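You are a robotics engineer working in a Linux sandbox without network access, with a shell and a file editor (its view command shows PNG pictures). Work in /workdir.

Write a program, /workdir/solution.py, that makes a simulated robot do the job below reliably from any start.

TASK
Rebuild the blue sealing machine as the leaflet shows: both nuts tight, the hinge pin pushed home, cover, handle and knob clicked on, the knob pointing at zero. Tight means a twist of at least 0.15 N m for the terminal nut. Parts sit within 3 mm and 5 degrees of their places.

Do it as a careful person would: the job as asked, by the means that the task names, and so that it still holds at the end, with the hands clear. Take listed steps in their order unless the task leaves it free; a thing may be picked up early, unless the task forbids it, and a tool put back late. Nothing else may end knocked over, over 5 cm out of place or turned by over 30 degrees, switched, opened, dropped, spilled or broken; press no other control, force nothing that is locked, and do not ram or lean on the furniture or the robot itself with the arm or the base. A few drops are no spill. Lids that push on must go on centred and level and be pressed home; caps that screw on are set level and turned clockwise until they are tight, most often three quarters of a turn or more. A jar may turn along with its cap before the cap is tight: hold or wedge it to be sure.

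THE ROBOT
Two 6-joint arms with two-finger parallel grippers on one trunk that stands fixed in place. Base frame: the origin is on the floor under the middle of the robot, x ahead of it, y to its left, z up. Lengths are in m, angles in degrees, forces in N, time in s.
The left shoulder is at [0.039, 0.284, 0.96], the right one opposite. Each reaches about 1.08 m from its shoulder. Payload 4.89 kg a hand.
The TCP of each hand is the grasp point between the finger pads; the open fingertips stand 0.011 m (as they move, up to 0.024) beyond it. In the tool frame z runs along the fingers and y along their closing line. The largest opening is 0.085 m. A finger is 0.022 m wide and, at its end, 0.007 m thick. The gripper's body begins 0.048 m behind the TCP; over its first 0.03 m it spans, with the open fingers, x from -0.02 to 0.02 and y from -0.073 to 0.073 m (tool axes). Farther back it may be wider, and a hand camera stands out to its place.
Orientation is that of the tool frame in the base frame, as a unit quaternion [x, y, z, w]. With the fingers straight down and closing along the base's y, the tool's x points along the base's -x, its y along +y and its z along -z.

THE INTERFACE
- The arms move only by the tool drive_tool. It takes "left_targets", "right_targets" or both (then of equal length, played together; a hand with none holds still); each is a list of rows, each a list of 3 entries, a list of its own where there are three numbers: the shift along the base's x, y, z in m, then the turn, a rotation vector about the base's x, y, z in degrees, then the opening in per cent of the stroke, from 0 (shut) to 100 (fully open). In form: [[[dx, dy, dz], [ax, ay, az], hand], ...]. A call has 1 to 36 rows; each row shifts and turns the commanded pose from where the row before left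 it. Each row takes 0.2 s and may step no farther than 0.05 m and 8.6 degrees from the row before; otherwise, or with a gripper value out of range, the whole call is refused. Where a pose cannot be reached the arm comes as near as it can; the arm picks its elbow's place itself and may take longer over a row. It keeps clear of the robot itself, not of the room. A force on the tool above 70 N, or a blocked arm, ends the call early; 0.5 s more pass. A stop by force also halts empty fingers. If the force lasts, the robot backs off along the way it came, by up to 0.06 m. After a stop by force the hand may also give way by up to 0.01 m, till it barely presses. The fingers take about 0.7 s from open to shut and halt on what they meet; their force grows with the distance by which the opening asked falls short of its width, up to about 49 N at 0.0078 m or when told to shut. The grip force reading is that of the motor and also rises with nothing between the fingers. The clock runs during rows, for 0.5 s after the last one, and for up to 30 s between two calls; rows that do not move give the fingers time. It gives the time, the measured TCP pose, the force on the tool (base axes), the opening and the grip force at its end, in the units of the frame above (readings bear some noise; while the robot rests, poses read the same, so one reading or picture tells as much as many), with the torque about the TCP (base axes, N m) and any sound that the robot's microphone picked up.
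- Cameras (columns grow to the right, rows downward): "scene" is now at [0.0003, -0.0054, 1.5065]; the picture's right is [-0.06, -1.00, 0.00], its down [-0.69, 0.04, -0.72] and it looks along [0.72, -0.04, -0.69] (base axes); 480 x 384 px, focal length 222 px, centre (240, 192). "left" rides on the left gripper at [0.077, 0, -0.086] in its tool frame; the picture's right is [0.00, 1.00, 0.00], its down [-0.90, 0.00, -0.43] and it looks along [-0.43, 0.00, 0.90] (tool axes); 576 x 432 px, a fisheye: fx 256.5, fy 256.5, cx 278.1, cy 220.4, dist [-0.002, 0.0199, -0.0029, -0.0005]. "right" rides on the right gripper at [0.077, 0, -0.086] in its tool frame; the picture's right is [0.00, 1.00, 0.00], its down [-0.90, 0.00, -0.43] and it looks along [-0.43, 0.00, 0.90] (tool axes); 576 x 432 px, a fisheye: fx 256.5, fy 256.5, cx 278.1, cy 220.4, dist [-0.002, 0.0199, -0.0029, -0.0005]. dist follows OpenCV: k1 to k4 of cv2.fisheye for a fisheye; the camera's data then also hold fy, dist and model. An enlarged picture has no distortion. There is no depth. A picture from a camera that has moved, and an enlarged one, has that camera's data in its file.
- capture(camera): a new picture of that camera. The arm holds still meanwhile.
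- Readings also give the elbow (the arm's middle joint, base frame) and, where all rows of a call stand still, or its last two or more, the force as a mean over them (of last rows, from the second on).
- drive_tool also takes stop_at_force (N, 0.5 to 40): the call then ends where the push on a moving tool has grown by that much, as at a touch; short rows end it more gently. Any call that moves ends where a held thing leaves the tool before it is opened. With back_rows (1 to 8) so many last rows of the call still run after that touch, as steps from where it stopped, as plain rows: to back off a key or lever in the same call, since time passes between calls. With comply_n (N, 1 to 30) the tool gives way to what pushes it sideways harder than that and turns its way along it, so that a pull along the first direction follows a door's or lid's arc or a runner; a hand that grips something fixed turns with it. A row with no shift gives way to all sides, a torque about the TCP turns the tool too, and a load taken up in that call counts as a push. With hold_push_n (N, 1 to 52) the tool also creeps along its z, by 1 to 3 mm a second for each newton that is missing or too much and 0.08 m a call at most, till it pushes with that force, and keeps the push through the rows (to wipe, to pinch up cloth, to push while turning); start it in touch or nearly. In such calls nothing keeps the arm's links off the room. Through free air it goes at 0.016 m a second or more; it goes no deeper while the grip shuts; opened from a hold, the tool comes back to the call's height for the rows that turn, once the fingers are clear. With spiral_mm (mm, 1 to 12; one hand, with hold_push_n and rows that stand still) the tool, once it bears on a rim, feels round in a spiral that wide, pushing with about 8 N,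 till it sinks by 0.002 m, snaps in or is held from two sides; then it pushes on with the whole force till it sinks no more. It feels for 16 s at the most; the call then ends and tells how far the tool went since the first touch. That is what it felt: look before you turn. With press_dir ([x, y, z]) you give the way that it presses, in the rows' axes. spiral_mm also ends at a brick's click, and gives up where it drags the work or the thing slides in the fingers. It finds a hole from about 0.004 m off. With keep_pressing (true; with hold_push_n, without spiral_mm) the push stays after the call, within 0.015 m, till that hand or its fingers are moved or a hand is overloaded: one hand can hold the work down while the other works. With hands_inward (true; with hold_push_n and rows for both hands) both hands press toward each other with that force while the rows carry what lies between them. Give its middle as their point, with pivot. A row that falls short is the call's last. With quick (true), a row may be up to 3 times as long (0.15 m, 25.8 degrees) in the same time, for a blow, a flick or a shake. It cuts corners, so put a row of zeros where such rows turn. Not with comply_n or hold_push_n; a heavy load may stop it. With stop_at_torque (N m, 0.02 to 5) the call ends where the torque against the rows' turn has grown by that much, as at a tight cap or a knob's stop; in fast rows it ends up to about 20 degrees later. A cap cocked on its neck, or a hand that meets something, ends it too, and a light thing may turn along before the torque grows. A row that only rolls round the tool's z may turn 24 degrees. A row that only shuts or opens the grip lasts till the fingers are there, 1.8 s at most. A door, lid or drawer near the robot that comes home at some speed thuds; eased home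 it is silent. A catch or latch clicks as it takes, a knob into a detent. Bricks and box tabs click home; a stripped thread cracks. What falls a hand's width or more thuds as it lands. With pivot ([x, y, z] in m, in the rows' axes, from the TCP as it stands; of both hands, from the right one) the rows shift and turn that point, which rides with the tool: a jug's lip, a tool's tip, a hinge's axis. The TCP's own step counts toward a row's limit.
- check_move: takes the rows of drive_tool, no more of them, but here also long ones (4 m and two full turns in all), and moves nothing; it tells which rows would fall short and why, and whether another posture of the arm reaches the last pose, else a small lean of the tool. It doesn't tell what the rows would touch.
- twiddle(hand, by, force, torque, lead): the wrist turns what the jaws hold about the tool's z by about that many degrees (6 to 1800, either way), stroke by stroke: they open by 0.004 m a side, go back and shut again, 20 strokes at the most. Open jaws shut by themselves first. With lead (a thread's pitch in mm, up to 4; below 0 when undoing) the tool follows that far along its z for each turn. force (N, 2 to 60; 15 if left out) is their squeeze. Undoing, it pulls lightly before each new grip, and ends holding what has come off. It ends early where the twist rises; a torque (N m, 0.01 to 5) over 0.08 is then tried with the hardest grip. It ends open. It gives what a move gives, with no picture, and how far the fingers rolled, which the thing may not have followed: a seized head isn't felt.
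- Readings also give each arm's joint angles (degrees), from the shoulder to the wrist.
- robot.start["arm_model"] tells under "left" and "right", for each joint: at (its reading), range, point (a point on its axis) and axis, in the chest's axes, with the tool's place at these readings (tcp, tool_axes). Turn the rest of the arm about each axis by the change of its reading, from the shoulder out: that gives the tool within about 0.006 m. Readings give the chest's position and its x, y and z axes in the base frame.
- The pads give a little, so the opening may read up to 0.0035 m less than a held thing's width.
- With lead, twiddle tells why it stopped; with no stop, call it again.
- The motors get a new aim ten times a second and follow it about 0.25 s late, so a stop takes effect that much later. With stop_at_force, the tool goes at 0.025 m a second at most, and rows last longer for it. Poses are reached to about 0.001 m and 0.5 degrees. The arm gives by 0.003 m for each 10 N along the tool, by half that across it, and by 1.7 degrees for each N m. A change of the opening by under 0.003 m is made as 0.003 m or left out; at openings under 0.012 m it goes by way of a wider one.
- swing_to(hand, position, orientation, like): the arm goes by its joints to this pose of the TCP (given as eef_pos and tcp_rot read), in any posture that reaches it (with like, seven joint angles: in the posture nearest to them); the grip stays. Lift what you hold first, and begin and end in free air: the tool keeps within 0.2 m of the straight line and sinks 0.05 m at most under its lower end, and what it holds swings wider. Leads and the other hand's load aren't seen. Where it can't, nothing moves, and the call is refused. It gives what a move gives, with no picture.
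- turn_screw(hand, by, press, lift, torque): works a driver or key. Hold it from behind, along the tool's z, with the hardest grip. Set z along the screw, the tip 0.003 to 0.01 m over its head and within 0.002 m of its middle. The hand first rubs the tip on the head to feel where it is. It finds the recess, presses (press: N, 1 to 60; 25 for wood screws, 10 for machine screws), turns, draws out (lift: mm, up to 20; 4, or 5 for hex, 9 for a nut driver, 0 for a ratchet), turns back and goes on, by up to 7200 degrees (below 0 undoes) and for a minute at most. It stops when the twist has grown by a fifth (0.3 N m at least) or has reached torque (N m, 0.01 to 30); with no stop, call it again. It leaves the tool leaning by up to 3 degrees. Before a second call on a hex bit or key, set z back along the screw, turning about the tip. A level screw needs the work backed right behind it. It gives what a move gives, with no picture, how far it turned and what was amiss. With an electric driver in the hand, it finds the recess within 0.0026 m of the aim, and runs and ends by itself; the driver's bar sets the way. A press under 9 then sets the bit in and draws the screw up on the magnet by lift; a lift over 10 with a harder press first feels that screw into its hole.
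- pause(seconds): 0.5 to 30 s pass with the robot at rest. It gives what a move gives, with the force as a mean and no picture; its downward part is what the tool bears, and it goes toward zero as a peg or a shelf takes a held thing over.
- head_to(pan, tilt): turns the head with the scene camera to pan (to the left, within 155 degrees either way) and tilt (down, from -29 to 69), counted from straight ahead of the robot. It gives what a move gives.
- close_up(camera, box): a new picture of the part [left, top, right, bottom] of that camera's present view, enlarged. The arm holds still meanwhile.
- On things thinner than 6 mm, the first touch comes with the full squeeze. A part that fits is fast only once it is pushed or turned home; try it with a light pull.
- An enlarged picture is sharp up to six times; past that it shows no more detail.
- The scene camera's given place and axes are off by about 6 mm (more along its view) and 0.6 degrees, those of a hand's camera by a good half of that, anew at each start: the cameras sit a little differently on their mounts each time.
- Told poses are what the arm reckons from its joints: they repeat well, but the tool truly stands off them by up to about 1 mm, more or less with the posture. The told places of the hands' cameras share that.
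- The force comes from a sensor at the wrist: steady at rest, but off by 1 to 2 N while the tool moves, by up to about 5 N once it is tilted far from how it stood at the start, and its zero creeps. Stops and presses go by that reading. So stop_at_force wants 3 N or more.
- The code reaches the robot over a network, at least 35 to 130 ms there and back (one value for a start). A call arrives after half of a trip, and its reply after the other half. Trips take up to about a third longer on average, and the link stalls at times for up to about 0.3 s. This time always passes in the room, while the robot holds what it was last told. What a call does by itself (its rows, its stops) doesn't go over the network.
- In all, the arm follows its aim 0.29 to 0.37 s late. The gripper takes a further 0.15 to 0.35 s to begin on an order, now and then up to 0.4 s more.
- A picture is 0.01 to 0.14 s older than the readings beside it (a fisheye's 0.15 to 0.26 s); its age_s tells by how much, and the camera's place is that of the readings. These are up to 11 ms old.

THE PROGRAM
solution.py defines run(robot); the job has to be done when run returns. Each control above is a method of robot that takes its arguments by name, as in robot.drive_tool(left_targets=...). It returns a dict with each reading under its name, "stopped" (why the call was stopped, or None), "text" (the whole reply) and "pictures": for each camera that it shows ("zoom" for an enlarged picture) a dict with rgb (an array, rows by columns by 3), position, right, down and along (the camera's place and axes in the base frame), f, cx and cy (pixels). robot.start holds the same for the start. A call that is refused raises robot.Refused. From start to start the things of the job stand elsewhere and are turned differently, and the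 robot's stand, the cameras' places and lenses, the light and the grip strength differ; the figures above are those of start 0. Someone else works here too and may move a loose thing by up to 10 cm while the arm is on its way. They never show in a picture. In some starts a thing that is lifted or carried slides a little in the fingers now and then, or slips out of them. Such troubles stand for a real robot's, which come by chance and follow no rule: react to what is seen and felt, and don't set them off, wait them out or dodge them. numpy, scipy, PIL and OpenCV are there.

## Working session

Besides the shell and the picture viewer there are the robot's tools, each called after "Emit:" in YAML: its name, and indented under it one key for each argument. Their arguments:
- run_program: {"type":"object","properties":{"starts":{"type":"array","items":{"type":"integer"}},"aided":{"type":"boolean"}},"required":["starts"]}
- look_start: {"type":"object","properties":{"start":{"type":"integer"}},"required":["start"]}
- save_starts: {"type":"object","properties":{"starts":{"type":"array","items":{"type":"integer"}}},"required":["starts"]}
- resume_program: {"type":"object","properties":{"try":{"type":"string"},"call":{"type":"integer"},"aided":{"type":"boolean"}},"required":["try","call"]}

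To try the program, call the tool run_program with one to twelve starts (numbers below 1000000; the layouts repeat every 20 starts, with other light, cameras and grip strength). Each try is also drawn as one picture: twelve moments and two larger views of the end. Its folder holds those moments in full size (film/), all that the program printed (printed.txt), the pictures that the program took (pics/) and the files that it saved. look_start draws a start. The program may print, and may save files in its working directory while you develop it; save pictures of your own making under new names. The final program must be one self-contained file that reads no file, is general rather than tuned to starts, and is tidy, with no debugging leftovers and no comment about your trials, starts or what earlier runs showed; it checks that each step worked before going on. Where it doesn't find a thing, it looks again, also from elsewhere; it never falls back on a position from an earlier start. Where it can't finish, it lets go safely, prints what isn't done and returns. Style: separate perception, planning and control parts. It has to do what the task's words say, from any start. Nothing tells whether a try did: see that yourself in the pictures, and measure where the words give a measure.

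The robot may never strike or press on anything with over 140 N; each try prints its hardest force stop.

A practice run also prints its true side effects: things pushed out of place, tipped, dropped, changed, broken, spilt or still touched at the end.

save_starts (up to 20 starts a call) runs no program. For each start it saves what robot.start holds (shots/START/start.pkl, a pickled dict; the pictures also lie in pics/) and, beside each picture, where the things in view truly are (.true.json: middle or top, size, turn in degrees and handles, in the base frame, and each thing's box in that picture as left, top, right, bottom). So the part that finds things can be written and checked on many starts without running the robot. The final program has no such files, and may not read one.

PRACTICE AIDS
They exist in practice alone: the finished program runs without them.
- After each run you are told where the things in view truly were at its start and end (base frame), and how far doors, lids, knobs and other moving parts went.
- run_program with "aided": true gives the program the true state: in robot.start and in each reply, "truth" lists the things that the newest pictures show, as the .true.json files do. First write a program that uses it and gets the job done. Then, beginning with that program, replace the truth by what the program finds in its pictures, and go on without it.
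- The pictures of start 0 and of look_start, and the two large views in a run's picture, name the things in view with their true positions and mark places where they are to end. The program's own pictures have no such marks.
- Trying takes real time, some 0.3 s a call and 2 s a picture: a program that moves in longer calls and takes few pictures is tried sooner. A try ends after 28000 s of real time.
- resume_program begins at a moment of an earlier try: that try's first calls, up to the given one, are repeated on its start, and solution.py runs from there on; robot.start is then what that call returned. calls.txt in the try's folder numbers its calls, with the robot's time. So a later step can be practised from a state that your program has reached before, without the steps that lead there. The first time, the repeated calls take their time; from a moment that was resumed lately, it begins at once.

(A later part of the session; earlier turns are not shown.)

```bash
cd /workdir && cat src/i_task.py | sed -n 520,710p
```

```text
        hold, sweep = self.planner.stroke(self.part) or (None, 0)
        self.stand_over(hold)
        first, angle = 0 if angle > 0 else sweep, np.clip(angle, -sweep, sweep)
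        path = self.swing(first, first + angle, 4)
        self.rig.line(hold.hand, moved(path[0], LIFT * Z))
        self.arms.reach_down(hold.hand, path[0])
        self.rig.tare(hold.hand)
        self.arms.shut_on(hold)
        self.rig.follow(hold.hand, path)
        self.arms.let_go(hold)


class BarFitter(Fitter):
    def grip(self):
        """Its faces look alike, so the width between the fingers tells which of them it lies on."""
        super().grip()
        if (self.rig.gap(self.hold.hand) < 13.4 * MM) != (self.hold.width < 13.4 * MM):
            middle = BAR[0].at
            rolls = [self.origin @ middle @ turn(X, 90 * side) @ inverse(middle) for side in SIDES]
            self.world.loose[self.part.name] = min(rolls, key=self.part.wrongness)
            raise Setback("it lies on another face than it seemed to")


class NutFitter(Fitter):
    def __init__(self, scout, part):
        super().__init__(scout, part)
        self.sweep, self.offsets = 0, np.zeros((2, 3))

    def secure(self):
        """Run the nut down with a light grip, which slips before it can do harm, then tighten it by the torque."""
        rig = self.rig
        hold, self.sweep = self.planner.stroke(self.part) or (None, 0)
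        self.stand_over(hold)
        self.offsets = np.zeros((2, 3))
        rig.line(hold.hand, moved(self.arc(0, 0)[0], 20 * MM * Z))
        self.arms.reach_down(hold.hand, self.arc(0, 0)[0])
        for _ in range(int((FREE_TURNS + 4) * 360 / self.sweep)):
            if self.run_down() > SNUG and self.tighten() > TIGHT:
                self.arms.lift(hold.hand)
                return
        self.arms.lift(hold.hand)
        self.inspect()
        raise Setback("it does not get tight")

    def sits(self, error):
        """Whether the nut is on its stud, where the thread holds it at once."""
        return np.linalg.norm(error[:2, 3]) < 6 * MM and abs(error[2, 2]) > 0.98 and apply(error, 6 * MM * Z)[2] < 14 * MM

    def arc(self, first, last, stride=8, lead=0.0):
        """A swing that allows for where the stud's axis is felt to be at both ends of the sweep."""
        path = self.swing(first, last, stride)
        return [moved(tool, (1 - share) * self.offsets[0] + share * (self.offsets[1] - lead * Z))
                for tool, share in zip(path, np.linspace(first, last, len(path)) / self.sweep)]

    def loads(self):
        hand = self.hold.hand
        return np.r_[self.rig.force(hand), self.rig.twist(hand, self.world.seat(self.part)[:3, 3])]

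    def unhand(self):
        """Open the fingers. Tells the force and the twist that they bore."""
        before = self.loads()
        self.rig.set_gap(self.hold.hand, self.hold.width + SPARE_GAP / 2)
        return before - self.loads()

    def run_down(self):
        """One stroke and back. Tells the twist at its end."""
        rig, hand, idle = self.rig, self.hold.hand, self.loads()
        rig.set_gap(hand, self.hold.width - 3.5 * MM)
        first = self.loads() - idle
        rig.play(hand, self.arc(0, self.sweep, lead=(PITCH * self.sweep / 360 + 0.3) * MM)[1:])
        last = self.unhand()
        self.offsets += 0.3 * GIVE * np.array([first[:3], last[:3]]) * (X + Y)
        self.swing_back()
        return last[3]

    def swing_back(self):
        hand = self.hold.hand
        reached = wrap(heading(self.arc(0, 0)[0]) - heading(self.rig.tool(hand)))
        self.rig.follow(hand, self.arc(reached, 0, 16)[1:], quick=True)

    def tighten(self):
        """Turn by small steps with the full grip, until the twist is well over what is needed. Tells that twist."""
        rig, hand, idle = self.rig, self.hold.hand, self.loads()
        self.arms.shut_on(self.hold)
        for angle in range(5, self.sweep + 1, 5):
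            rig.follow(hand, self.arc(angle - 5, angle)[1:])
            if (self.loads() - idle)[3] > TIGHT + 0.05:
                break
        twist = self.unhand()[3]
        self.swing_back()
        return twist


class ArmFitter(Fitter):
    PLAY = (6, 1, 4)

    def push_in(self, way):
        """Slide the raised arm's end between the cheeks, then lay the arm down."""
        part, hand, rig = self.part, self.hold.hand, self.rig
        rig.press(hand, way, 5, self.remaining())
        if self.remaining() > part.slack * MM:
            return False
        seated = self.world.seat(part) @ inverse(self.held)
        if not rig.touch(hand, moved(seated, 2 * MM * Z), 4):
            rig.line(hand, moved(seated, 1.5 * MM * Z))
            rig.press(hand, -Z, 2.5, 4 * MM)
        return True

    def sits(self, error):
        off = np.abs(apply(error, np.array(self.part.probes[0]) * MM) / MM - self.part.probes[0])
        return (off < (1.5, 3, 3.5)).all()


class PinFitter(Fitter):
    SPANNED = 20

    def berth(self):
        stages = self.planner.stages(self.part, UPRIGHT)
        return stages[self.planner.landings(self.part, self.hold, stages).argmin()]

    def push_in(self, way):
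        """Push the pin in leg by leg, and look after each whether the body stood firm. Once well in, it stays."""
        hand, stalls = self.hold.hand, 0
        for _ in range(10):
            before = self.remaining()
            leg = 8 * MM if before > 10 * MM else before + 1.5 * MM
            self.rig.press(hand, way, 24, leg)
            self.gauge.machine(self.gauge.views(hand), placed(self.part.solids, self.held_pose()))
            entered = self.remaining() < (self.part.depth - 10) * MM
            stalls += before - self.remaining() < leg / 2
            if self.remaining() < MM or stalls > (entered and self.remaining() > self.SPANNED * MM):
                break
        return entered

    def sits(self, error):
        """Whether the pin is in the hinge at all: lifting it from there would drag the machine along."""
        return (np.abs(error[:3, 3] / MM - (0, -20, 0)) < (10, 25, 12)).all() and error[1, 1] > 0.9

    def secure(self):
        """See whether the head lies against the cheek, and drive the pin on while it does not."""
        part, world = self.part, self.world
        for allowed in (0.7, 1.2, 1.5, 2.0):
            views = self.look_at_seat()
            at = self.gauge.fitted(views, part, world.seat(part) @ spot(0, -17, 0), play=(0, 19, 0), twist=(0, 0, 0))
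            if at is None:
                self.lose(world.seat(part), fallen=True)
                raise Setback("it is not seen in the hinge")
            proud = -(inverse(world.seat(part)) @ at)[1, 3] / MM
            if proud < allowed:
                return
            self.drive_on(proud)
        raise Setback("it is not home")

    def drive_on(self, proud):
        """Squeeze the head toward the far cheek or, while the fingers cannot span both, push it by so many mm."""
        part, width = self.part, 18.3 + 2 * CHEEK + proud
        pinch = Grip(width, 4, (0, 180), ((0, width / 2 - 32 - proud),), lean=20)
        pinch = self.planner.hold_on_seat(part, [pinch]) if proud < self.SPANNED else None
        hold = pinch or self.planner.hold_on_seat(part, [Grip(16, -7.5, (90, 270), ((0, -27 - proud),))])
        self.stand_over(hold)
        self.arms.reach_down(hold.hand, self.world.seat(part) @ hold.tool)
        self.rig.tare(hold.hand)
        self.rig.set_gap(hold.hand, 0)
        if not pinch:
            self.rig.press(hold.hand, self.planner.way(part), 24, min(proud + 1.5, 15) * MM)
        self.arms.let_go(hold)


FITTERS = {"knob": KnobFitter, "bar": BarFitter, "first nut": NutFitter, "second nut": NutFitter,
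           "arm": ArmFitter, "pin": PinFitter}


def run(robot):
    rig, world = Rig(robot), World()
    arms = Arms(rig, Planner(robot.start, world))
    scout, to_do = Scout(arms, Gauge(Eyes(rig), world)), list(PARTS)
    try:
        scout.survey()
        while to_do:
            FITTERS.get(to_do[0], Fitter)(scout, PARTS[to_do[0]]).install()
            to_do.pop(0)
    except TROUBLES as trouble:
        print(f"Gave up, because {trouble}. Not done: {', '.join(to_do)}.")
    try:
        arms.park(*HANDS)
    except TROUBLES as trouble:
        print(f"The hands are not parked, because {trouble}.")
```

```bash
cd /workdir && cat src/h_control.py
```

```text
# ======================================================================
# Control: the robot's readings, its plain moves, and moves by feel
# ======================================================================

GIVE = 0.25 * MM


class Setback(Exception):
    """A step did not work out."""


class Rig:
    """The robot with its latest readings."""

    def __init__(self, robot):
        self.robot = robot
        self.reading = robot.start
        self.openings = dict.fromkeys(HANDS, 100.0)
        self.zeros = dict.fromkeys(HANDS, np.zeros(3))
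        self.catches = 0

    def call(self, control, **arguments):
        try:
            reply = getattr(self.robot, control)(**arguments)
        except self.robot.Refused as refusal:
            raise Setback(f"{control} was refused ({refusal})") from refusal
        self.reading = {**self.reading, **reply}
        heard = str(reply.get("heard"))
        self.catches += heard.count("snap") - heard.count("pop")
        return reply

    @property
    def snapped(self):
        """Whether a new catch has taken. One that pops open under load and snaps shut again does not count."""
        return self.catches > 0

    def forget_snaps(self):
        self.catches = min(self.catches, 0)

    def tool(self, hand):
        return pose(self.reading[hand + "_eef_pos"], Rotation.from_quat(self.reading[hand + "_tcp_rot"]).as_matrix())

    def gap(self, hand):
        return self.reading[hand + "_finger_gap"]

    def force(self, hand):
        return np.array(self.reading[hand + "_force"]) - self.zeros[hand]

    def twist(self, hand, point):
        """The torque on the tool about the upright through a point."""
        return self.reading[hand + "_torque"][2] + np.cross(self.tool(hand)[:3, 3] - point, self.force(hand))[2]

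    def rest(self, seconds=0.5):
        self.call("pause", seconds=seconds)

    def tare(self, hand):
        """Take the force that the resting tool feels now as none."""
        self.rest()
        self.zeros[hand] = np.array(self.reading[hand + "_mean force"])

    def play(self, hand, path, **options):
        """Go through the poses, a row each. Tells why the robot stopped early, if it did."""
        rows, last = [], self.tool(hand)
        for at in path:
            roll = Rotation.from_matrix(at[:3, :3] @ last[:3, :3].T).as_rotvec(degrees=True)
            rows.append([(at[:3, 3] - last[:3, 3]).tolist(), roll.tolist(), self.openings[hand]])
            last = at
        for first in range(0, len(rows), 36):
            stopped = self.call("drive_tool", **{hand + "_targets": rows[first:first + 36]}, **options)["stopped"]
            if stopped:
                return stopped
        return None

    def follow(self, hand, path, **options):
        """Go through poses in free air."""
        stopped = self.play(hand, path, **options)
        if stopped:
            raise Setback(f"the {hand} arm was stopped ({stopped})")

    def line(self, hand, goal, **options):
        self.follow(hand, straight(self.tool(hand), goal, 30 * MM), **options)

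    def touch(self, hand, goal, force=5):
        """Go slowly toward a pose, and tell whether something was met on the way."""
        return bool(self.play(hand, straight(self.tool(hand), goal, 30 * MM), stop_at_force=force))

    def ask_gap(self, hand, gap):
        """Set the opening that the next moves will carry."""
        self.openings[hand] = float(np.clip(100 * gap / FULL_GAP, 0, 100))

    def set_gap(self, hand, gap):
        self.ask_gap(hand, gap)
        self.play(hand, [self.tool(hand)] * 3)

    def holds(self, hold):
        """Whether the shut fingers have a thing of the right width between them."""
        return self.openings[hold.hand] == 0 and -4 * MM < self.gap(hold.hand) - hold.width < 2.5 * MM

    def align(self, hand, goal, way, probes, within=0.25 * MM):
        """Come to rest at a pose, so that the probes (tool frame) are in line along the way.

        The joints stick, so each try swings out a little and comes back.
        """
        self.line(hand, goal)
        for attempt in range(10):
            here = self.tool(hand)
            miss = apply(here, probes) - apply(goal, probes)
            if np.linalg.norm(np.cross(miss, way), axis=1).max() < within * (1 + attempt / 8):
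                break
            aim = between(here, goal, 0.6)
            aside = turn(way, 137 * attempt)[:3, :3] @ unit(np.cross(way, X + Y + Z))
            out = moved(aim @ turn(Z, 1.5 * (-1) ** attempt), (2.5 * aside - 4 * way) * MM)
            self.follow(hand, [out, moved(aim, -3 * MM * way), aim])

    def press(self, hand, way, force, travel):
        """Push along a way in small steps, yielding to the sides, up to the force, the travel or a snap."""
        start = self.tool(hand)[:3, 3]
        for _ in range(60):
            felt = self.force(hand)
            push, left = -felt @ way, travel - (self.tool(hand)[:3, 3] - start) @ way
            if self.snapped or push > force or left < 0.4 * MM:
                break
            aside = felt + push * way
            aside *= np.clip(1 - 1.0 / max(np.linalg.norm(aside), 1e-6), 0, 1)
            step = min(np.clip(2 * GIVE * (force - push), MM, 2 * MM), left) * way + np.clip(0.8 * GIVE * aside, -MM, MM)
            if self.play(hand, [moved(self.tool(hand), step)]):
                break

    def rock(self, hand, upright, point, tilt, twist):
        """Rock and twist the pressing tool about a point, so that what it presses on cannot stay cocked."""
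        for side in (X, Y, unit(X + Y), unit(X - Y)):
            if self.snapped:
                break
            tool = self.tool(hand)
            centred = pose(rotation=upright[:3, :3] @ tool[:3, :3].T) @ moved(tool, -point)
            self.play(hand, [moved(turn(side, share * tilt) @ turn(Z, share * twist) @ centred, point)
                             for share in (0.5, 1, 0.5, 0, -0.5, -1, -0.5, 0)])

    def ease(self, hand):
        """Give way until the tool bears next to nothing, so that it will not lurch when it lets go."""
        for _ in range(5):
            felt = self.force(hand)
            if np.linalg.norm(felt) < 3:
                break
            self.play(hand, [moved(self.tool(hand), GIVE * felt * np.array([0.5, 0.5, 1.0]))])


class Arms:
    """Moves along planned ways, and takes and leaves things. One hand works while the other is parked."""

    def __init__(self, rig, planner):
        self.rig, self.planner = rig, planner

    def park(self, *hands):
        for hand in hands:
            distance, angle = apart(self.rig.tool(hand), PARKED[hand])
            if distance > 10 * MM or angle > 5:
                self.move(hand, PARKED[hand])

    def travel(self, hand, goal, gap=None, load=(), but=None):
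        self.park(other(hand))
        self.move(hand, goal, gap, load, but)

    def move(self, hand, goal, gap=None, load=(), but=None):
        rig = self.rig
        path = self.planner.route(hand, rig.tool(hand), goal, max(rig.gap(hand), gap or 0), load, but)
        if path is None:
            raise Setback(f"the {hand} arm has no free way")
        if gap is not None:
            rig.ask_gap(hand, gap)
        rig.follow(hand, path)
        if apart(rig.tool(hand), goal)[0] > MM:
            rig.line(hand, goal)
        if apart(rig.tool(hand), goal)[0] > 5 * MM:
            raise Setback(f"the {hand} arm fell short")

    def lift(self, hand, height=LIFT):
        tool = self.rig.tool(hand)
        self.rig.line(hand, self.planner.raised(hand, tool, tool[2, 3] + height))

    def lower(self, hand):
        """Go straight down until the hand, or what it holds, meets something."""
        tool = self.rig.tool(hand)
        self.rig.touch(hand, moved(tool, (self.planner.world.table - tool[2, 3]) * Z), 4)

    def take_up(self, hand, load, but):
        self.rig.follow(hand, self.planner.lift_off(hand, self.rig.tool(hand), self.rig.gap(hand), load, but))

    def reach_down(self, hand, tool):
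        """Lower the open hand to a pose, or to just above the ground if that comes a little sooner."""
        if self.rig.touch(hand, tool):
            if apart(self.rig.tool(hand), tool)[0] > 5 * MM:
                raise Setback("the fingers met something on the way down")
            self.lift(hand, 2 * MM)

    def skim(self, hand, tool):
        """Feel for the ground near a pose, and stay just above it."""
        self.reach_down(hand, moved(tool, 12 * MM * Z))
        self.set_down(hand, tool)
        self.lift(hand, 1.3 * MM + GIVE * self.rig.force(hand)[2])

    def shut_on(self, hold):
        self.rig.set_gap(hold.hand, 0)
        if not self.rig.holds(hold):
            raise Setback("the fingers did not get hold of it")

    def let_go(self, hold):
        self.rig.ease(hold.hand)
        self.rig.set_gap(hold.hand, hold.release_gap)
        self.lift(hold.hand)

    def join(self, hold, tool):
        """Take hold of what the other hand holds, or else come away again."""
        self.move(hold.hand, tool @ shift(z=-STAND_OFF), hold.open_gap)
        try:
            self.reach_down(hold.hand, tool)
            self.shut_on(hold)
        except Setback:
            self.back_off(hold)
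            raise

    def back_off(self, hold):
        self.rig.set_gap(hold.hand, hold.open_gap)
        self.rig.line(hold.hand, self.rig.tool(hold.hand) @ shift(z=-STAND_OFF))

    def set_down(self, hand, tool):
        """Lower the hand toward a pose, until it or what it holds stands on something."""
        self.rig.line(hand, moved(tool, 12 * MM * Z))
        self.rig.tare(hand)
        if not self.rig.touch(hand, moved(tool, 4 * MM * Z), 4):
            self.rig.press(hand, -Z, 2.5, 10 * MM)
```

```bash
cd /workdir && cat src/g_plan.py
```

```text
# ======================================================================
# Planning: what the arms reach, how a part is held, and the ways between
# ======================================================================

PARKED = {"left": shift(0.34, 0.38, 1.10) @ FINGERS_DOWN, "right": shift(0.34, -0.38, 1.10) @ FINGERS_DOWN}
LEANS = (0, -10, 10, -20, 20, -30, 30, -40, 40)
SPARE_GAP = 16 * MM
LIFT = 40 * MM
HOVER = 10 * MM
NARROWEST_RELEASE = 21 * MM
TALLEST_STAND = 125 * MM
CROWDED = 15 * MM
HANDS_APART, STAND_OFF = 62 * MM, 100 * MM
NOTHING = np.inf, None

# Ever bolder ways to get at a part: the share of the usual clearance, the hand's tilts, and the fingers' spare gap.
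BOLDNESS = ((1.0, (0,), SPARE_GAP), (0.7, (0, -7, 7), SPARE_GAP), (0.25, (0, -7, 7, -13, 13), SPARE_GAP),
            (0.1, (0, -7, 7), SPARE_GAP / 2))


def other(hand):
    return HANDS[1 - HANDS.index(hand)]


class Kinematics:
    """Closed-form postures of one arm, with the elbow up and the wrist as at the start."""

    def __init__(self, start, hand):
        model = start["arm_model"][hand]
        points, axes = np.array(model["point"]) + start["chest position"], np.array(model["axis"])
        to_tcp = np.array(model["tcp"]) + start["chest position"] - points[5]
        self.base, self.side = points[0], -axes[0][2]
        self.upper, self.fore = (np.linalg.norm(np.cross(points[b] - points[a], axes[1])) for a, b in ((1, 3), (3, 4)))
        self.offset = (points[5] - self.base) @ axes[1]
        self.neck, self.hand = abs(to_tcp @ axes[5]), abs(to_tcp @ axes[6])
        self.limits = np.delete(np.array(model["range"]), 2, axis=0)

    def solve(self, tools):
        """The joint angles for tool poses (nan beyond reach), and points along the wrist and the forearm."""
        along = tools[:, :3, 2]
        wrist = tools[:, :3, 3] - self.hand * along - self.base
        radius = np.maximum(np.hypot(wrist[:, 0], wrist[:, 1]), 0.2)
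        pan = np.arctan2(wrist[:, 1], wrist[:, 0]) - np.arcsin(self.offset / radius)
        ahead = np.c_[np.cos(pan), np.sin(pan), 0 * pan]
        across = np.cross(Z, ahead)
        neck = unit(np.cross(along, across))
        end = wrist - self.neck * neck
        out, up = (end * ahead).sum(1), end[:, 2]
        cosine = (out ** 2 + up ** 2 - self.upper ** 2 - self.fore ** 2) / (2 * self.upper * self.fore)
        elbow = np.arccos(np.where(np.abs(cosine) < 1, cosine, np.nan))
        lift = np.arctan2(out, up) - np.arctan2(self.fore * np.sin(elbow), self.upper + self.fore * cosine)
        pitch = lift + elbow + np.pi / 2 - np.arctan2((neck * ahead).sum(1), neck[:, 2])
        swing = np.arccos(-self.side * (along * across).sum(1))
        roll = self.side * np.arctan2(-(tools[:, :3, 1] * neck).sum(1), -(tools[:, :3, 0] * neck).sum(1))
        middle = self.upper * (np.sin(lift)[:, None] * ahead + np.cos(lift)[:, None] * Z)
        bend = end - self.offset * across
        links = np.stack([wrist, end, bend, 0.75 * bend + 0.25 * middle, (bend + middle) / 2], 1) + self.base
        return np.degrees(np.c_[-self.side * pan, lift, elbow, pitch, swing, roll]), np.nan_to_num(links)

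    def strain(self, angles):
        """How poor postures are: stretched or near a joint's end. It is infinite for those not to be taken."""
        room = np.minimum(angles - self.limits[:, 0], self.limits[:, 1] - angles).min(1)
        elbow = angles[:, 2]
        cost = (np.maximum(50 - elbow, 0) / 16) ** 2 + (np.maximum(25 - room, 0) / 15) ** 2
        return np.where((room > 5) & (elbow > 15) & (elbow < 150) & (np.abs(angles[:, 4] - 90) < 62), cost, np.inf)


def clearance(centres, radii, solids):
    """For each set of spheres, the least gap to the solids, counted up to 5 cm."""
    gaps = np.full(centres.shape[:2], 0.05)
    for solid in solids:
        near = np.linalg.norm(centres - solid.at[:3, 3], axis=-1) < np.linalg.norm(solid.half) + radii + 0.05
        if near.any():
            gaps[near] = np.minimum(gaps[near], solid.distance(centres[near]) - np.broadcast_to(radii, near.shape)[near])
    return gaps.min(1)


def spheres_at(tools, spheres):
    return spheres[:, :3] @ tools[:, :3, :3].transpose(0, 2, 1) + tools[:, None, :3, 3]


def frame_points(solids):
    """Spheres of no size all through the box round the solids."""
    return np.pad(lattice(solids, 15 * MM), ((0, 0), (0, 1)))


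@dataclass
class Hold:
    """A hand on a part, with poses in the part's frame.

    anchor stands upright between the pads. tool is the tool's pose once the part lies against
    both pads, and pick its pose while they close, which may be tilted to gain reach.
    """
    hand: str
    width: float
    anchor: np.ndarray
    tool: np.ndarray
    pick: np.ndarray
    cost: float
    spare: float = SPARE_GAP

    @staticmethod
    def fingers(width, lean):
        """The tool's pose over an anchor, which lies between the middles of the pads' round corners."""
        return FINGERS_DOWN @ turn(Y, lean) @ shift(z=5.3 * MM - fingertip(width))

    @classmethod
    def of(cls, hand, grip, yaw, place, lean, tilt, spare):
        dip = np.abs(np.sin(np.radians((lean, tilt)))) * (5.7, grip.width / 2 + 10)
        anchor, fingers = spot(*place, grip.floor + 5.3 + dip.sum()) @ turn(Z, yaw), cls.fingers(grip.width * MM, lean)
        cost = grip.cost + (lean / 20) ** 2 + abs(tilt) / 3 + np.linalg.norm(np.subtract(place, grip.spots[0])) / 30
        return cls(hand, grip.width * MM, anchor, anchor @ fingers, anchor @ turn(X, tilt) @ fingers, cost, spare)

    @classmethod
    def across(cls, part, up, ahead, spare):
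        """The holds on a fallen part that lean from the side that is up toward the side ahead.

        The fingertips stay clear of the ground with either side up.
        """
        across, holds = np.cross(up, ahead), []
        height, length, width = np.abs([up, ahead, across]) @ part.extent
        middle = corners_of(part.solids).mean(0) + np.maximum(11.7 * MM - np.array([height, length]) / 2, 0) @ [up, ahead]
        for hand, side, change in itertools.product(HANDS, SIDES, (0, 7, 15) if width < WIDEST_GRIP * MM else ()):
            anchor = pose(middle, np.c_[side * ahead, side * across, up])
            tool = anchor @ cls.fingers(width, 45 * side + change)
            holds.append(cls(hand, width, anchor, tool, tool, 0.0, spare))
        return holds

    def placed(self, at):
        return replace(self, anchor=at @ self.anchor, tool=at @ self.tool, pick=at @ self.pick)

    @property
    def open_gap(self):
        return min(self.width + self.spare, FULL_GAP)

    @property
    def release_gap(self):
        return float(np.clip(self.width + SPARE_GAP / 2, NARROWEST_RELEASE, FULL_GAP))


@dataclass
class Transfer:
    """A part taken with a hold, and brought to a stage or, with none, to its seat.

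    It counts as turned by first where it lies, and by alike where it is left. A rough hold takes it
    at whatever width the fingers find. A relay is the pose at which it goes over to the other hand,
    and that hand's hold.
    """
    hold: Hold
    first: np.ndarray
    alike: np.ndarray
    stage: np.ndarray = None
    rough: bool = False
    relay: tuple = None


class Planner:
    """Chooses holds and ways that the arms can take without meeting anything."""

    def __init__(self, start, world):
        self.world = world
        self.arms = {hand: Kinematics(start, hand) for hand in HANDS}

    def surroundings(self, hand):
        """The solids that no task brings the hand near to."""
        idle = box((-120, 120), (-120, 120), (-330, 20), "black").placed(PARKED[other(hand)])
        return [idle] + ([] if self.world.leaflet is None else placed(LEAFLET + WALL, self.world.leaflet))

    def costs(self, hand, tools, gap, but=None, care=1.0, picking=False):
        """How poor each tool pose is; infinite where it is beyond reach or the hand would meet something."""
        world, arm = self.world, self.arms[hand]
        angles, links = arm.solve(tools)
        costs = arm.strain(angles)
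        good = np.flatnonzero(np.isfinite(costs))
        spheres = hand_spheres(gap)
        centres, radii, afar = spheres_at(tools[good], spheres), spheres[:, 3], self.surroundings(hand)
        room = np.min([clearance(centres, radii, world.lying(but)) / (4 * MM), clearance(centres, radii, afar) / (12 * MM),
                       clearance(links[good], 0.06, afar) / (20 * MM)], axis=0)
        free = ((room > care) & (clearance(centres, radii, world.machine(but) + world.felt) > 0)
                & ((centres[..., 2] - radii).min(1) > world.table) & (links[good, :, 2].min(1) > world.table + 0.075))
        if picking:
            off_ground = np.maximum(centres[..., 2:].min(1, keepdims=True) + 8 * MM - centres[..., 2:], 0) * Z
            room = np.minimum(room, clearance(centres + off_ground, radii, world.machine(but)) / (8 * MM))
        costs[good] = np.where(free, costs[good] + 5 * np.maximum(1 - room, 0) + self.risk(centres, radii), np.inf)
        return costs

    def landings(self, part, hold, poses, care=1.0):
        """How poor it is to come down with a hold on a part, for each of its poses."""
        tools = np.reshape(poses, (-1, 4, 4)) @ hold.tool
        stations = [moved(tools, rise * Z) for rise in (0, LIFT / 2, LIFT)]
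        return hold.cost + np.max([self.costs(hold.hand, at, hold.open_gap, part.name, care, True) for at in stations], axis=0)

    def risk(self, centres, radii):
        """The cost of coming near things that are not modelled: clutter, and whatever stands in line with the leaflet."""
        face = self.world.leaflet @ LEAFLET[0].at
        behind = np.maximum(((centres - face[:3, 3]) @ face[:3, 1] + radii).max(1), 0)
        low = centres[..., 2] - radii < self.world.table + 55 * MM
        near = np.zeros(low.shape, bool)
        if len(self.world.clutter):
            near[low] = cKDTree(self.world.clutter[:, :2]).query(centres[low][:, :2])[0] < (low * radii)[low] + 6 * MM
        return behind / (60 * MM) + 2.0 * near.any(1)

    @staticmethod
    def holds(grips, hand, tilts=(0,), spare=SPARE_GAP):
        return [Hold.of(hand, grip, yaw, place, lean, tilt, spare) for grip in grips for yaw in grip.yaws
                for place in grip.spots for lean in LEANS if abs(lean) <= grip.lean for tilt in tilts]

    def handholds(self, part, attitude, lean=0, tilts=(0,), spare=SPARE_GAP):
        """Both hands' holds from above on a part that lies in any attitude, the best first."""
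        grips, ground = list(part.handholds(attitude, lean)), inverse(part.lie(attitude))
        return sorted((hold.placed(ground) for hand in HANDS for hold in self.holds(grips, hand, tilts, spare)),
                      key=lambda hold: hold.cost)

    def rate(self, part, holds, stations, care, picking=False):
        """For each hold of one hand: its least cost for the part to pass these poses, and the turn that gives it."""
        costs = np.zeros((len(holds), len(part.alike)))
        for width in {hold.width for hold in holds}:
            rows = [row for row, hold in enumerate(holds) if hold.width == width]
            tools = np.array([alike @ (holds[row].pick if picking else holds[row].tool)
                              for row in rows for alike in part.alike])
            worst = np.zeros(len(tools))
            for at, spare in stations:
                live = np.isfinite(worst)
                gap = min(width + spare, FULL_GAP)
                here = self.costs(holds[0].hand, at @ tools[live], gap, part.name, care, picking)
                worst[live] = np.maximum(worst[live], here)
            costs[rows] = worst.reshape(len(rows), -1)
        costs += [0 if alike[2, 2] > 0.999 else 0.05 * apart(pose(), alike)[1] for alike in part.alike]
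        return costs.min(1), costs.argmin(1)

    def on_table(self, part, holds, at, care, picking=True):
        stations = [(moved(at, rise * Z), holds[0].spare) for rise in (0, LIFT / 2, LIFT)]
        return self.rate(part, holds, stations, care, picking)

    def at_seat(self, part, holds, care):
        stations = [(self.poised(part, 0), SPARE_GAP / 2), (moved(self.world.seat(part), LIFT * Z), SPARE_GAP)]
        stations += [(self.poised(part, back), 0) for back in (part.depth * MM / 2, part.depth * MM + HOVER)]
        return self.rate(part, holds, stations, care)

    def way(self, part):
        return self.world.seat(part)[:3, :3] @ part.way

    def poised(self, part, back):
        """The part's pose on its way in, so far before the way's end."""
        return moved(self.world.seat(part) @ part.poise, -back * self.way(part))

    def transfer(self, part, shunned=(), aside=False):
        """The best move for a loose part, toward its seat or only aside; or None. Holds like the shunned ones come last."""
        def stigma(hold):
            return 3 * sum(hold.hand == bad.hand and np.allclose(hold.anchor, bad.anchor) for bad in shunned)

        source = self.world.loose[part.name]
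        source = moved(source, max(self.world.table - corners_of(placed(part.solids, source))[:, 2].min(), 0) * Z)
        onward = (self.rightings, self.relays) if part.wrongness(source) else (self.fittings, self.returns)
        for kinds, boldness in itertools.product(([] if aside else onward, [self.shiftings]), BOLDNESS):
            options = [option for kind in kinds for option in kind(part, source, stigma, *boldness)]
            cost, plan = min(options, key=lambda option: option[0], default=NOTHING)
            if np.isfinite(cost):
                return plan
        return None

    def fittings(self, part, source, stigma, care, tilts, spare):
        """Moves of an upright part to its seat or, if those are poor, to a stage; each with its cost."""
        options, ratings = [], {}
        for hand in HANDS:
            holds = self.holds(part.grips, hand, tilts, spare)
            own = np.array([hold.cost + stigma(hold) for hold in holds])
            (taking, first), (fitting, last) = self.on_table(part, holds, source, care), self.at_seat(part, holds, care)
            ratings[hand] = holds, own + taking, first, own + fitting
            best = np.argmin(own + taking + fitting)
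            options.append(((own + taking + fitting)[best], Transfer(holds[best], part.alike[first[best]], part.alike[last[best]])))
        in_reach = any(np.isfinite(rating[1]).any() for rating in ratings.values())
        if in_reach and min(cost for cost, _ in options) > (99 if part.rest else 9):
            options += self.stagings(part, ratings, care)
        return options

    def stagings(self, part, ratings, care):
        """Moves of a part to stages, each with the cost of both legs."""
        for stage in self.stages(part, UPRIGHT, part.period(UPRIGHT)):
            there = {hand: self.on_table(part, ratings[hand][0], stage, care, picking=False) for hand in HANDS}
            onward = min((there[hand][0] + ratings[hand][3]).min() for hand in HANDS)
            for hand, (holds, taking, first, _) in ratings.items():
                best = np.argmin(taking + there[hand][0])
                plan = Transfer(holds[best], part.alike[first[best]], part.alike[there[hand][1][best]], stage)
                yield 4 + taking[best] + there[hand][0][best] + onward, plan

    @staticmethod
    def turnings(part, before, spare):
        """Yield the attitudes nearer to upright that a quarter turn of the hand can give a part, each with its holds."""
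        for after in (UPRIGHT, *ON_END):
            if part.wrongness(after) == part.wrongness(before) - 1 or (abs(before[2, 1]) > 0.5 and after is not UPRIGHT):
                if part.extent @ np.abs(after[2, :3]) < TALLEST_STAND:
                    yield after, Hold.across(part, before[2, :3], after[2, :3], spare)

    def rightings(self, part, source, stigma, care, _, spare):
        """Moves that bring a fallen part nearer to upright, each with its cost."""
        before = part.attitude(source)
        turns = np.array([turn(Z, yaw) for yaw in ALL_ROUND] if part.period(before) == 1 else ONE_WAY)
        for after, holds in self.turnings(part, before, spare):
            stages = self.stages(part, after)
            onward = stages and self.prospects(part, after, stages)
            for hold in holds if stages else ():
                taking, leaving = self.landings(part, hold, source @ turns, care), self.landings(part, hold, stages) + onward
                yield (stigma(hold) + taking.min() + leaving.min(),
                       Transfer(hold, turns[taking.argmin()], pose(), stages[leaving.argmin()]))

    def prospects(self, part, attitude, stages):
        """How poor the next turning of a part is from each stage. The second best hold counts, to leave a choice."""
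        if not part.wrongness(attitude):
            return 0.0
        costs = [self.landings(part, hold, stages, 2.0)
                 for _, holds in self.turnings(part, attitude, SPARE_GAP) for hold in holds]
        return 12 * part.wrongness(attitude) + (np.sort(costs, axis=0)[1] if costs else np.inf)

    def relays(self, part, source, stigma, care, _, spare):
        """Moves that give a long part a quarter roll, by passing it to the other hand; each with its cost."""
        before = part.attitude(source)
        for after in (UPRIGHT, *ON_SIDE) if part.size > 0.7 * HANDS_APART and abs(before[2, 0]) < 0.5 else ():
            stages = part.wrongness(after) == part.wrongness(before) - 1 and self.stages(part, after)
            if not stages:
                continue
            up = unit(before[2, :3] + after[2, :3])
            meetings = np.array([pose(place + height * Z) @ turn(Z, yaw) @ pose(rotation=[X, np.cross(up, X), up])
                                 for place in self.free_places(part) for height in (0.13, 0.19) for yaw in ALL_ROUND])
            givers = [(hold, stigma(hold) + self.landings(part, hold, source, care) + self.joinings(hold, meetings))
                      for hold in self.handholds(part, before, spare=spare)]
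            for taker in self.handholds(part, after):
                leaving, joining = self.landings(part, taker, stages), self.joinings(taker, meetings)
                for giver, giving in givers:
                    if giver.hand != taker.hand and abs(giver.anchor[0, 3] - taker.anchor[0, 3]) > HANDS_APART:
                        relay = meetings[np.argmin(giving + joining)], taker
                        yield (np.min(giving + joining) + leaving.min(),
                               Transfer(giver, pose(), pose(), stages[leaving.argmin()], relay=relay))

    def joinings(self, hold, poses):
        """How poor it is for a hand to come to a part in the air from its own side, for each of the part's poses."""
        tools = poses @ hold.tool
        costs = np.max([self.costs(hold.hand, tools @ shift(z=-back), hold.open_gap, care=2.0) for back in (0, STAND_OFF)], axis=0)
        return np.where(tools[:, 1, 2] * np.sign(PARKED[hold.hand][1, 3]) < -0.55, costs, np.inf)

    def shiftings(self, part, source, stigma, care, tilts, spare):
        """Moves of a part to a free place, by any hold and with the same side up; each with its cost."""
        attitude = part.attitude(source)
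        as_it_lies = turn(Z, -heading(source @ inverse(attitude))) @ pose(rotation=source[:3, :3])
        stages = self.stages(part, as_it_lies)
        onward = stages and np.minimum(self.prospects(part, attitude, stages), 40)
        takings = ((self.landings(part, hold, source, care)[0], hold)
                   for hold in stages and self.handholds(part, as_it_lies, 40, tilts, spare))
        for taking, hold in itertools.islice((option for option in takings if np.isfinite(option[0])), 30):
            leaving = self.landings(part, hold, stages) + onward
            yield stigma(hold) + taking + leaving.min(), Transfer(hold, pose(), pose(), stages[leaving.argmin()], rough=True)

    def returns(self, part, source, stigma, care, _, spare):
        """Moves of the fallen strip back to its rest, each with its cost."""
        if part.solids is STRIP and part.name in self.world.rests and not self.world.on_rest(part):
            stage = self.world.rests[part.name] @ spot(0, 0, part.raised)
            for hold in (hold for hand in HANDS for hold in self.holds([BY_A_LUG], hand, spare=spare)):
                taking, *leaving = self.landings(part, hold, [source] + [stage @ alike for alike in part.alike], care)
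                yield 20 + stigma(hold) + taking + min(leaving), Transfer(hold, pose(), part.alike[np.argmin(leaving)], stage)

    def stages(self, part, attitude, period=360):
        """Poses in which a part can be left on the table in an attitude."""
        poses = np.array([pose(place) @ turn(Z, yaw) @ part.lie(attitude)
                          for place in self.free_places(part) for yaw in range(0, period, 30)])
        return list(poses[self.room(part, poses, self.others(part)) > CROWDED][:period // 8])

    @staticmethod
    def room(part, poses, solids):
        """The gap between a part and the solids, for each of its poses."""
        return clearance(spheres_at(poses, frame_points(part.solids)), 0.0, solids)

    def crowd(self, part):
        """The parts on the bare table that lie close to a loose part."""
        world = self.world
        return [PARTS[name] for name, at in world.loose.items() if name != part.name and not world.on_rest(PARTS[name])
                and self.room(part, world.loose[part.name][None], placed(PARTS[name].solids, at))[0] < CROWDED]

    def others(self, part):
        return self.world.standing() + self.world.lying(but=part.name)

    def free_places(self, part):
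        """Bare places that are on the table for certain, as they lie between things that were found on it."""
        world = self.world
        points = cells_round(world.body[:3, 3], 0.45, 15 * MM).reshape(-1, 3)
        points = points[[world.inland(point) > 0 for point in points]]
        room = clearance(points[:, None] + 8 * MM * Z, 0.0, self.others(part))
        if len(world.clutter):
            room = np.minimum(room, cKDTree(world.clutter[:, :2]).query(points[:, :2])[0])
        stretch = np.max([np.linalg.norm(points - arm.base, axis=1) for arm in self.arms.values()], axis=0)
        places = []
        for point in points[np.argsort(stretch - 8 * room)]:
            if len(places) < 10 and all(np.linalg.norm(point - place) > 50 * MM for place in places):
                places.append(point)
        return places

    def stroke(self, part):
        """The hold for turning a round part on its seat, and the widest clockwise turn that it can make; or None."""
        seat, step, options = self.world.seat(part), ALL_ROUND[1], []
        for hold in (hold for hand in HANDS for hold in self.holds([replace(part.grips[0], yaws=(0,))], hand)):
            tools = np.array([seat @ turn(Z, -yaw) @ hold.tool for yaw in ALL_ROUND])
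            costs = np.maximum(self.costs(hold.hand, tools, hold.release_gap, part.name),
                               self.costs(hold.hand, moved(tools, LIFT * Z), hold.open_gap, part.name))
            rolls = self.arms[hold.hand].solve(tools)[0][:, 5]
            for first, count in itertools.product(range(len(tools)), range(3, 9)):
                run = (first + np.arange(count + 1)) % len(tools)
                if np.abs(np.diff(rolls[run])).max() < 90:
                    options.append((hold.cost + costs[run].max() + 16 / count, first, count, hold))
        cost, first, count, hold = min(options, key=lambda option: option[0], default=(np.inf, 0, 0, None))
        return (hold.placed(turn(Z, -first * step)), count * step) if cost < np.inf else None

    def hold_on_seat(self, part, grips):
        """The best hold of given kinds on a part that is in the machine, or None."""
        options = [(self.landings(part, hold, self.world.seat(part))[0], hold)
                   for hand in HANDS for hold in self.holds(grips, hand)]
        return min([NOTHING] + options, key=lambda option: option[0])[1]

    def overlook(self, point, heights, asides=(0,)):
        """A hand, or None, and the poses side by side from which its camera looks down on a point."""
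        choices = grid(heights, range(0, 360, 30), (0, -15, 15, 30))
        tools = np.array([pose(point + height * Z) @ turn(Z, yaw) @ FINGERS_DOWN @ turn(Y, lean) @ shift(x=-0.05)
                          for height, yaw, lean in choices])
        costs = np.max([[self.costs(hand, tools @ shift(y=aside), FULL_GAP, care=2.0) for hand in HANDS]
                        for aside in asides], axis=0) + (choices[:, 2] / 20) ** 2
        hand, best = np.unravel_index(costs.argmin(), costs.shape)
        return (HANDS[hand], *(tools[best] @ shift(y=aside) for aside in asides)) if costs.min() < np.inf else (None,)

    def raised(self, hand, at, height):
        """A pose lifted to a height, and drawn toward the shoulder as far as the arm needs."""
        arm, top = self.arms[hand], moved(at, max(height - at[2, 3], 0) * Z)
        tools = np.array([moved(top, back * unit((arm.base - at[:3, 3]) * (X + Y))) for back in np.arange(0, 0.12, 0.01)])
        return tools[np.argmax(arm.solve(tools)[0][:, 2] > 14)]

    def lift_off(self, hand, start, gap, load, but):
        """Poses that take a load off the table, slanting away from the table's edges as far as there is room."""
        world, arm = self.world, self.arms[hand]
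        back = world.leaflet[:3, 1]
        inward = back * np.clip((world.body - start)[:3, 3] @ back / 3, -LIFT, LIFT)
        spheres = np.concatenate([hand_spheres(gap), frame_points(load)])
        solids = self.surroundings(hand) + world.machine(but) + world.lying(but)
        for share in () if but in world.rests else (1, 0.7, 0.4):
            tools = np.array([moved(start, rise * LIFT * Z + share * drift * inward)
                              for rise, drift in ((0, 0), (0.25, 0), (0.5, 0.5), (0.75, 0.8), (1, 1))])
            gaps = clearance(spheres_at(tools, spheres), spheres[:, 3], solids)
            if gaps[2:].min() > 8 * MM and np.isfinite(arm.strain(arm.solve(tools)[0])).all():
                return list(tools[1:])
        return straight(start, self.raised(hand, start, start[2, 3] + LIFT))

    def route(self, hand, start, goal, gap, load=(), but=None):
        """Poses from start to goal: up, across and down again, as low as there is room. load is what the tool holds."""
        world, arm, bare = self.world, self.arms[hand], hand_spheres(gap)
        spheres = np.concatenate([bare] + ([frame_points(load)] if load else []))
        solids = self.surroundings(hand) + ([] if world.body is None else world.machine(but) + world.lying(but))
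        floor = 0.0 if world.body is None else world.table
        for margin, height, inward, extra in itertools.product(
                (15 * MM, 5 * MM), np.arange(0.05, 0.4, 0.025), (0, 0.1, 0.2), (0, -360, 360)):
            first, last = (self.raised(hand, at, floor + height) for at in (start, goal))
            across = swung(first, last, inward, extra)
            if across is None:
                continue
            tools = np.array([start] + straight(start, first) + across + straight(last, goal))
            angles, links = arm.solve(tools)
            room = np.minimum(angles - arm.limits[:, 0], arm.limits[:, 1] - angles)[1:]
            if not (room.min() > 1 and angles[1:, 2].min() > 6 and np.abs(np.diff(angles[1:], axis=0)).max() < 40):
                continue
            centres = spheres_at(np.array([first] + across), spheres)
            if (min(clearance(centres, spheres[:, 3], solids).min(), clearance(links, 0.06, solids).min()) < margin
                    or (centres[..., 2] - spheres[:, 3]).min() < floor + 2 * margin):
                continue
            gaps = clearance(spheres_at(tools, bare), bare[:, 3], solids)
            if gaps.min() > min(gaps[0], gaps[-1], 5 * MM) - MM:
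                return straight(start, first, 30 * MM) + [first] + across[2::3] + [last] + straight(last, goal, 30 * MM)
        return None


def straight(start, goal, stride=12 * MM):
    """The poses along a straight move, without its start."""
    distance, angle = apart(start, goal)
    count = int(max(distance / stride, angle / 8)) + 1
    return [between(start, goal, (k + 1) / count) for k in range(count)]


def swung(start, goal, inward, extra):
    """Fine poses from start to goal, bowed toward the robot by inward, with extra degrees of turn; None if too long."""
    tilts, yaws = [], []
    for at in (start, goal):
        axis = np.cross(-Z, at[:3, 2])
        tilts.append(unit(axis) * np.arctan2(np.linalg.norm(axis), -at[2, 2]))
        yaws.append(heading(nudge(np.r_[0, 0, 0, -tilts[-1]]) @ at @ FINGERS_DOWN))
    spin, line = wrap(yaws[1] - yaws[0]) + extra, goal[:3, 3] - start[:3, 3]
    if abs(spin) > 360:
        return None
    bow = -inward * unit((start[:3, 3] + line / 2) * (X + Y))
    turning = abs(spin) + np.degrees(np.linalg.norm(tilts[1] - tilts[0]))
    count = 3 * (int(max((np.linalg.norm(line) + 4 * inward) / (40 * MM), turning / 8)) + 1)
    return [nudge(np.r_[start[:3, 3] + share * line + 4 * share * (1 - share) * bow, tilts[0] + share * (tilts[1] - tilts[0])])
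            @ turn(Z, yaws[0] + share * spin) @ FINGERS_DOWN for share in np.arange(1, count + 1) / count]
```

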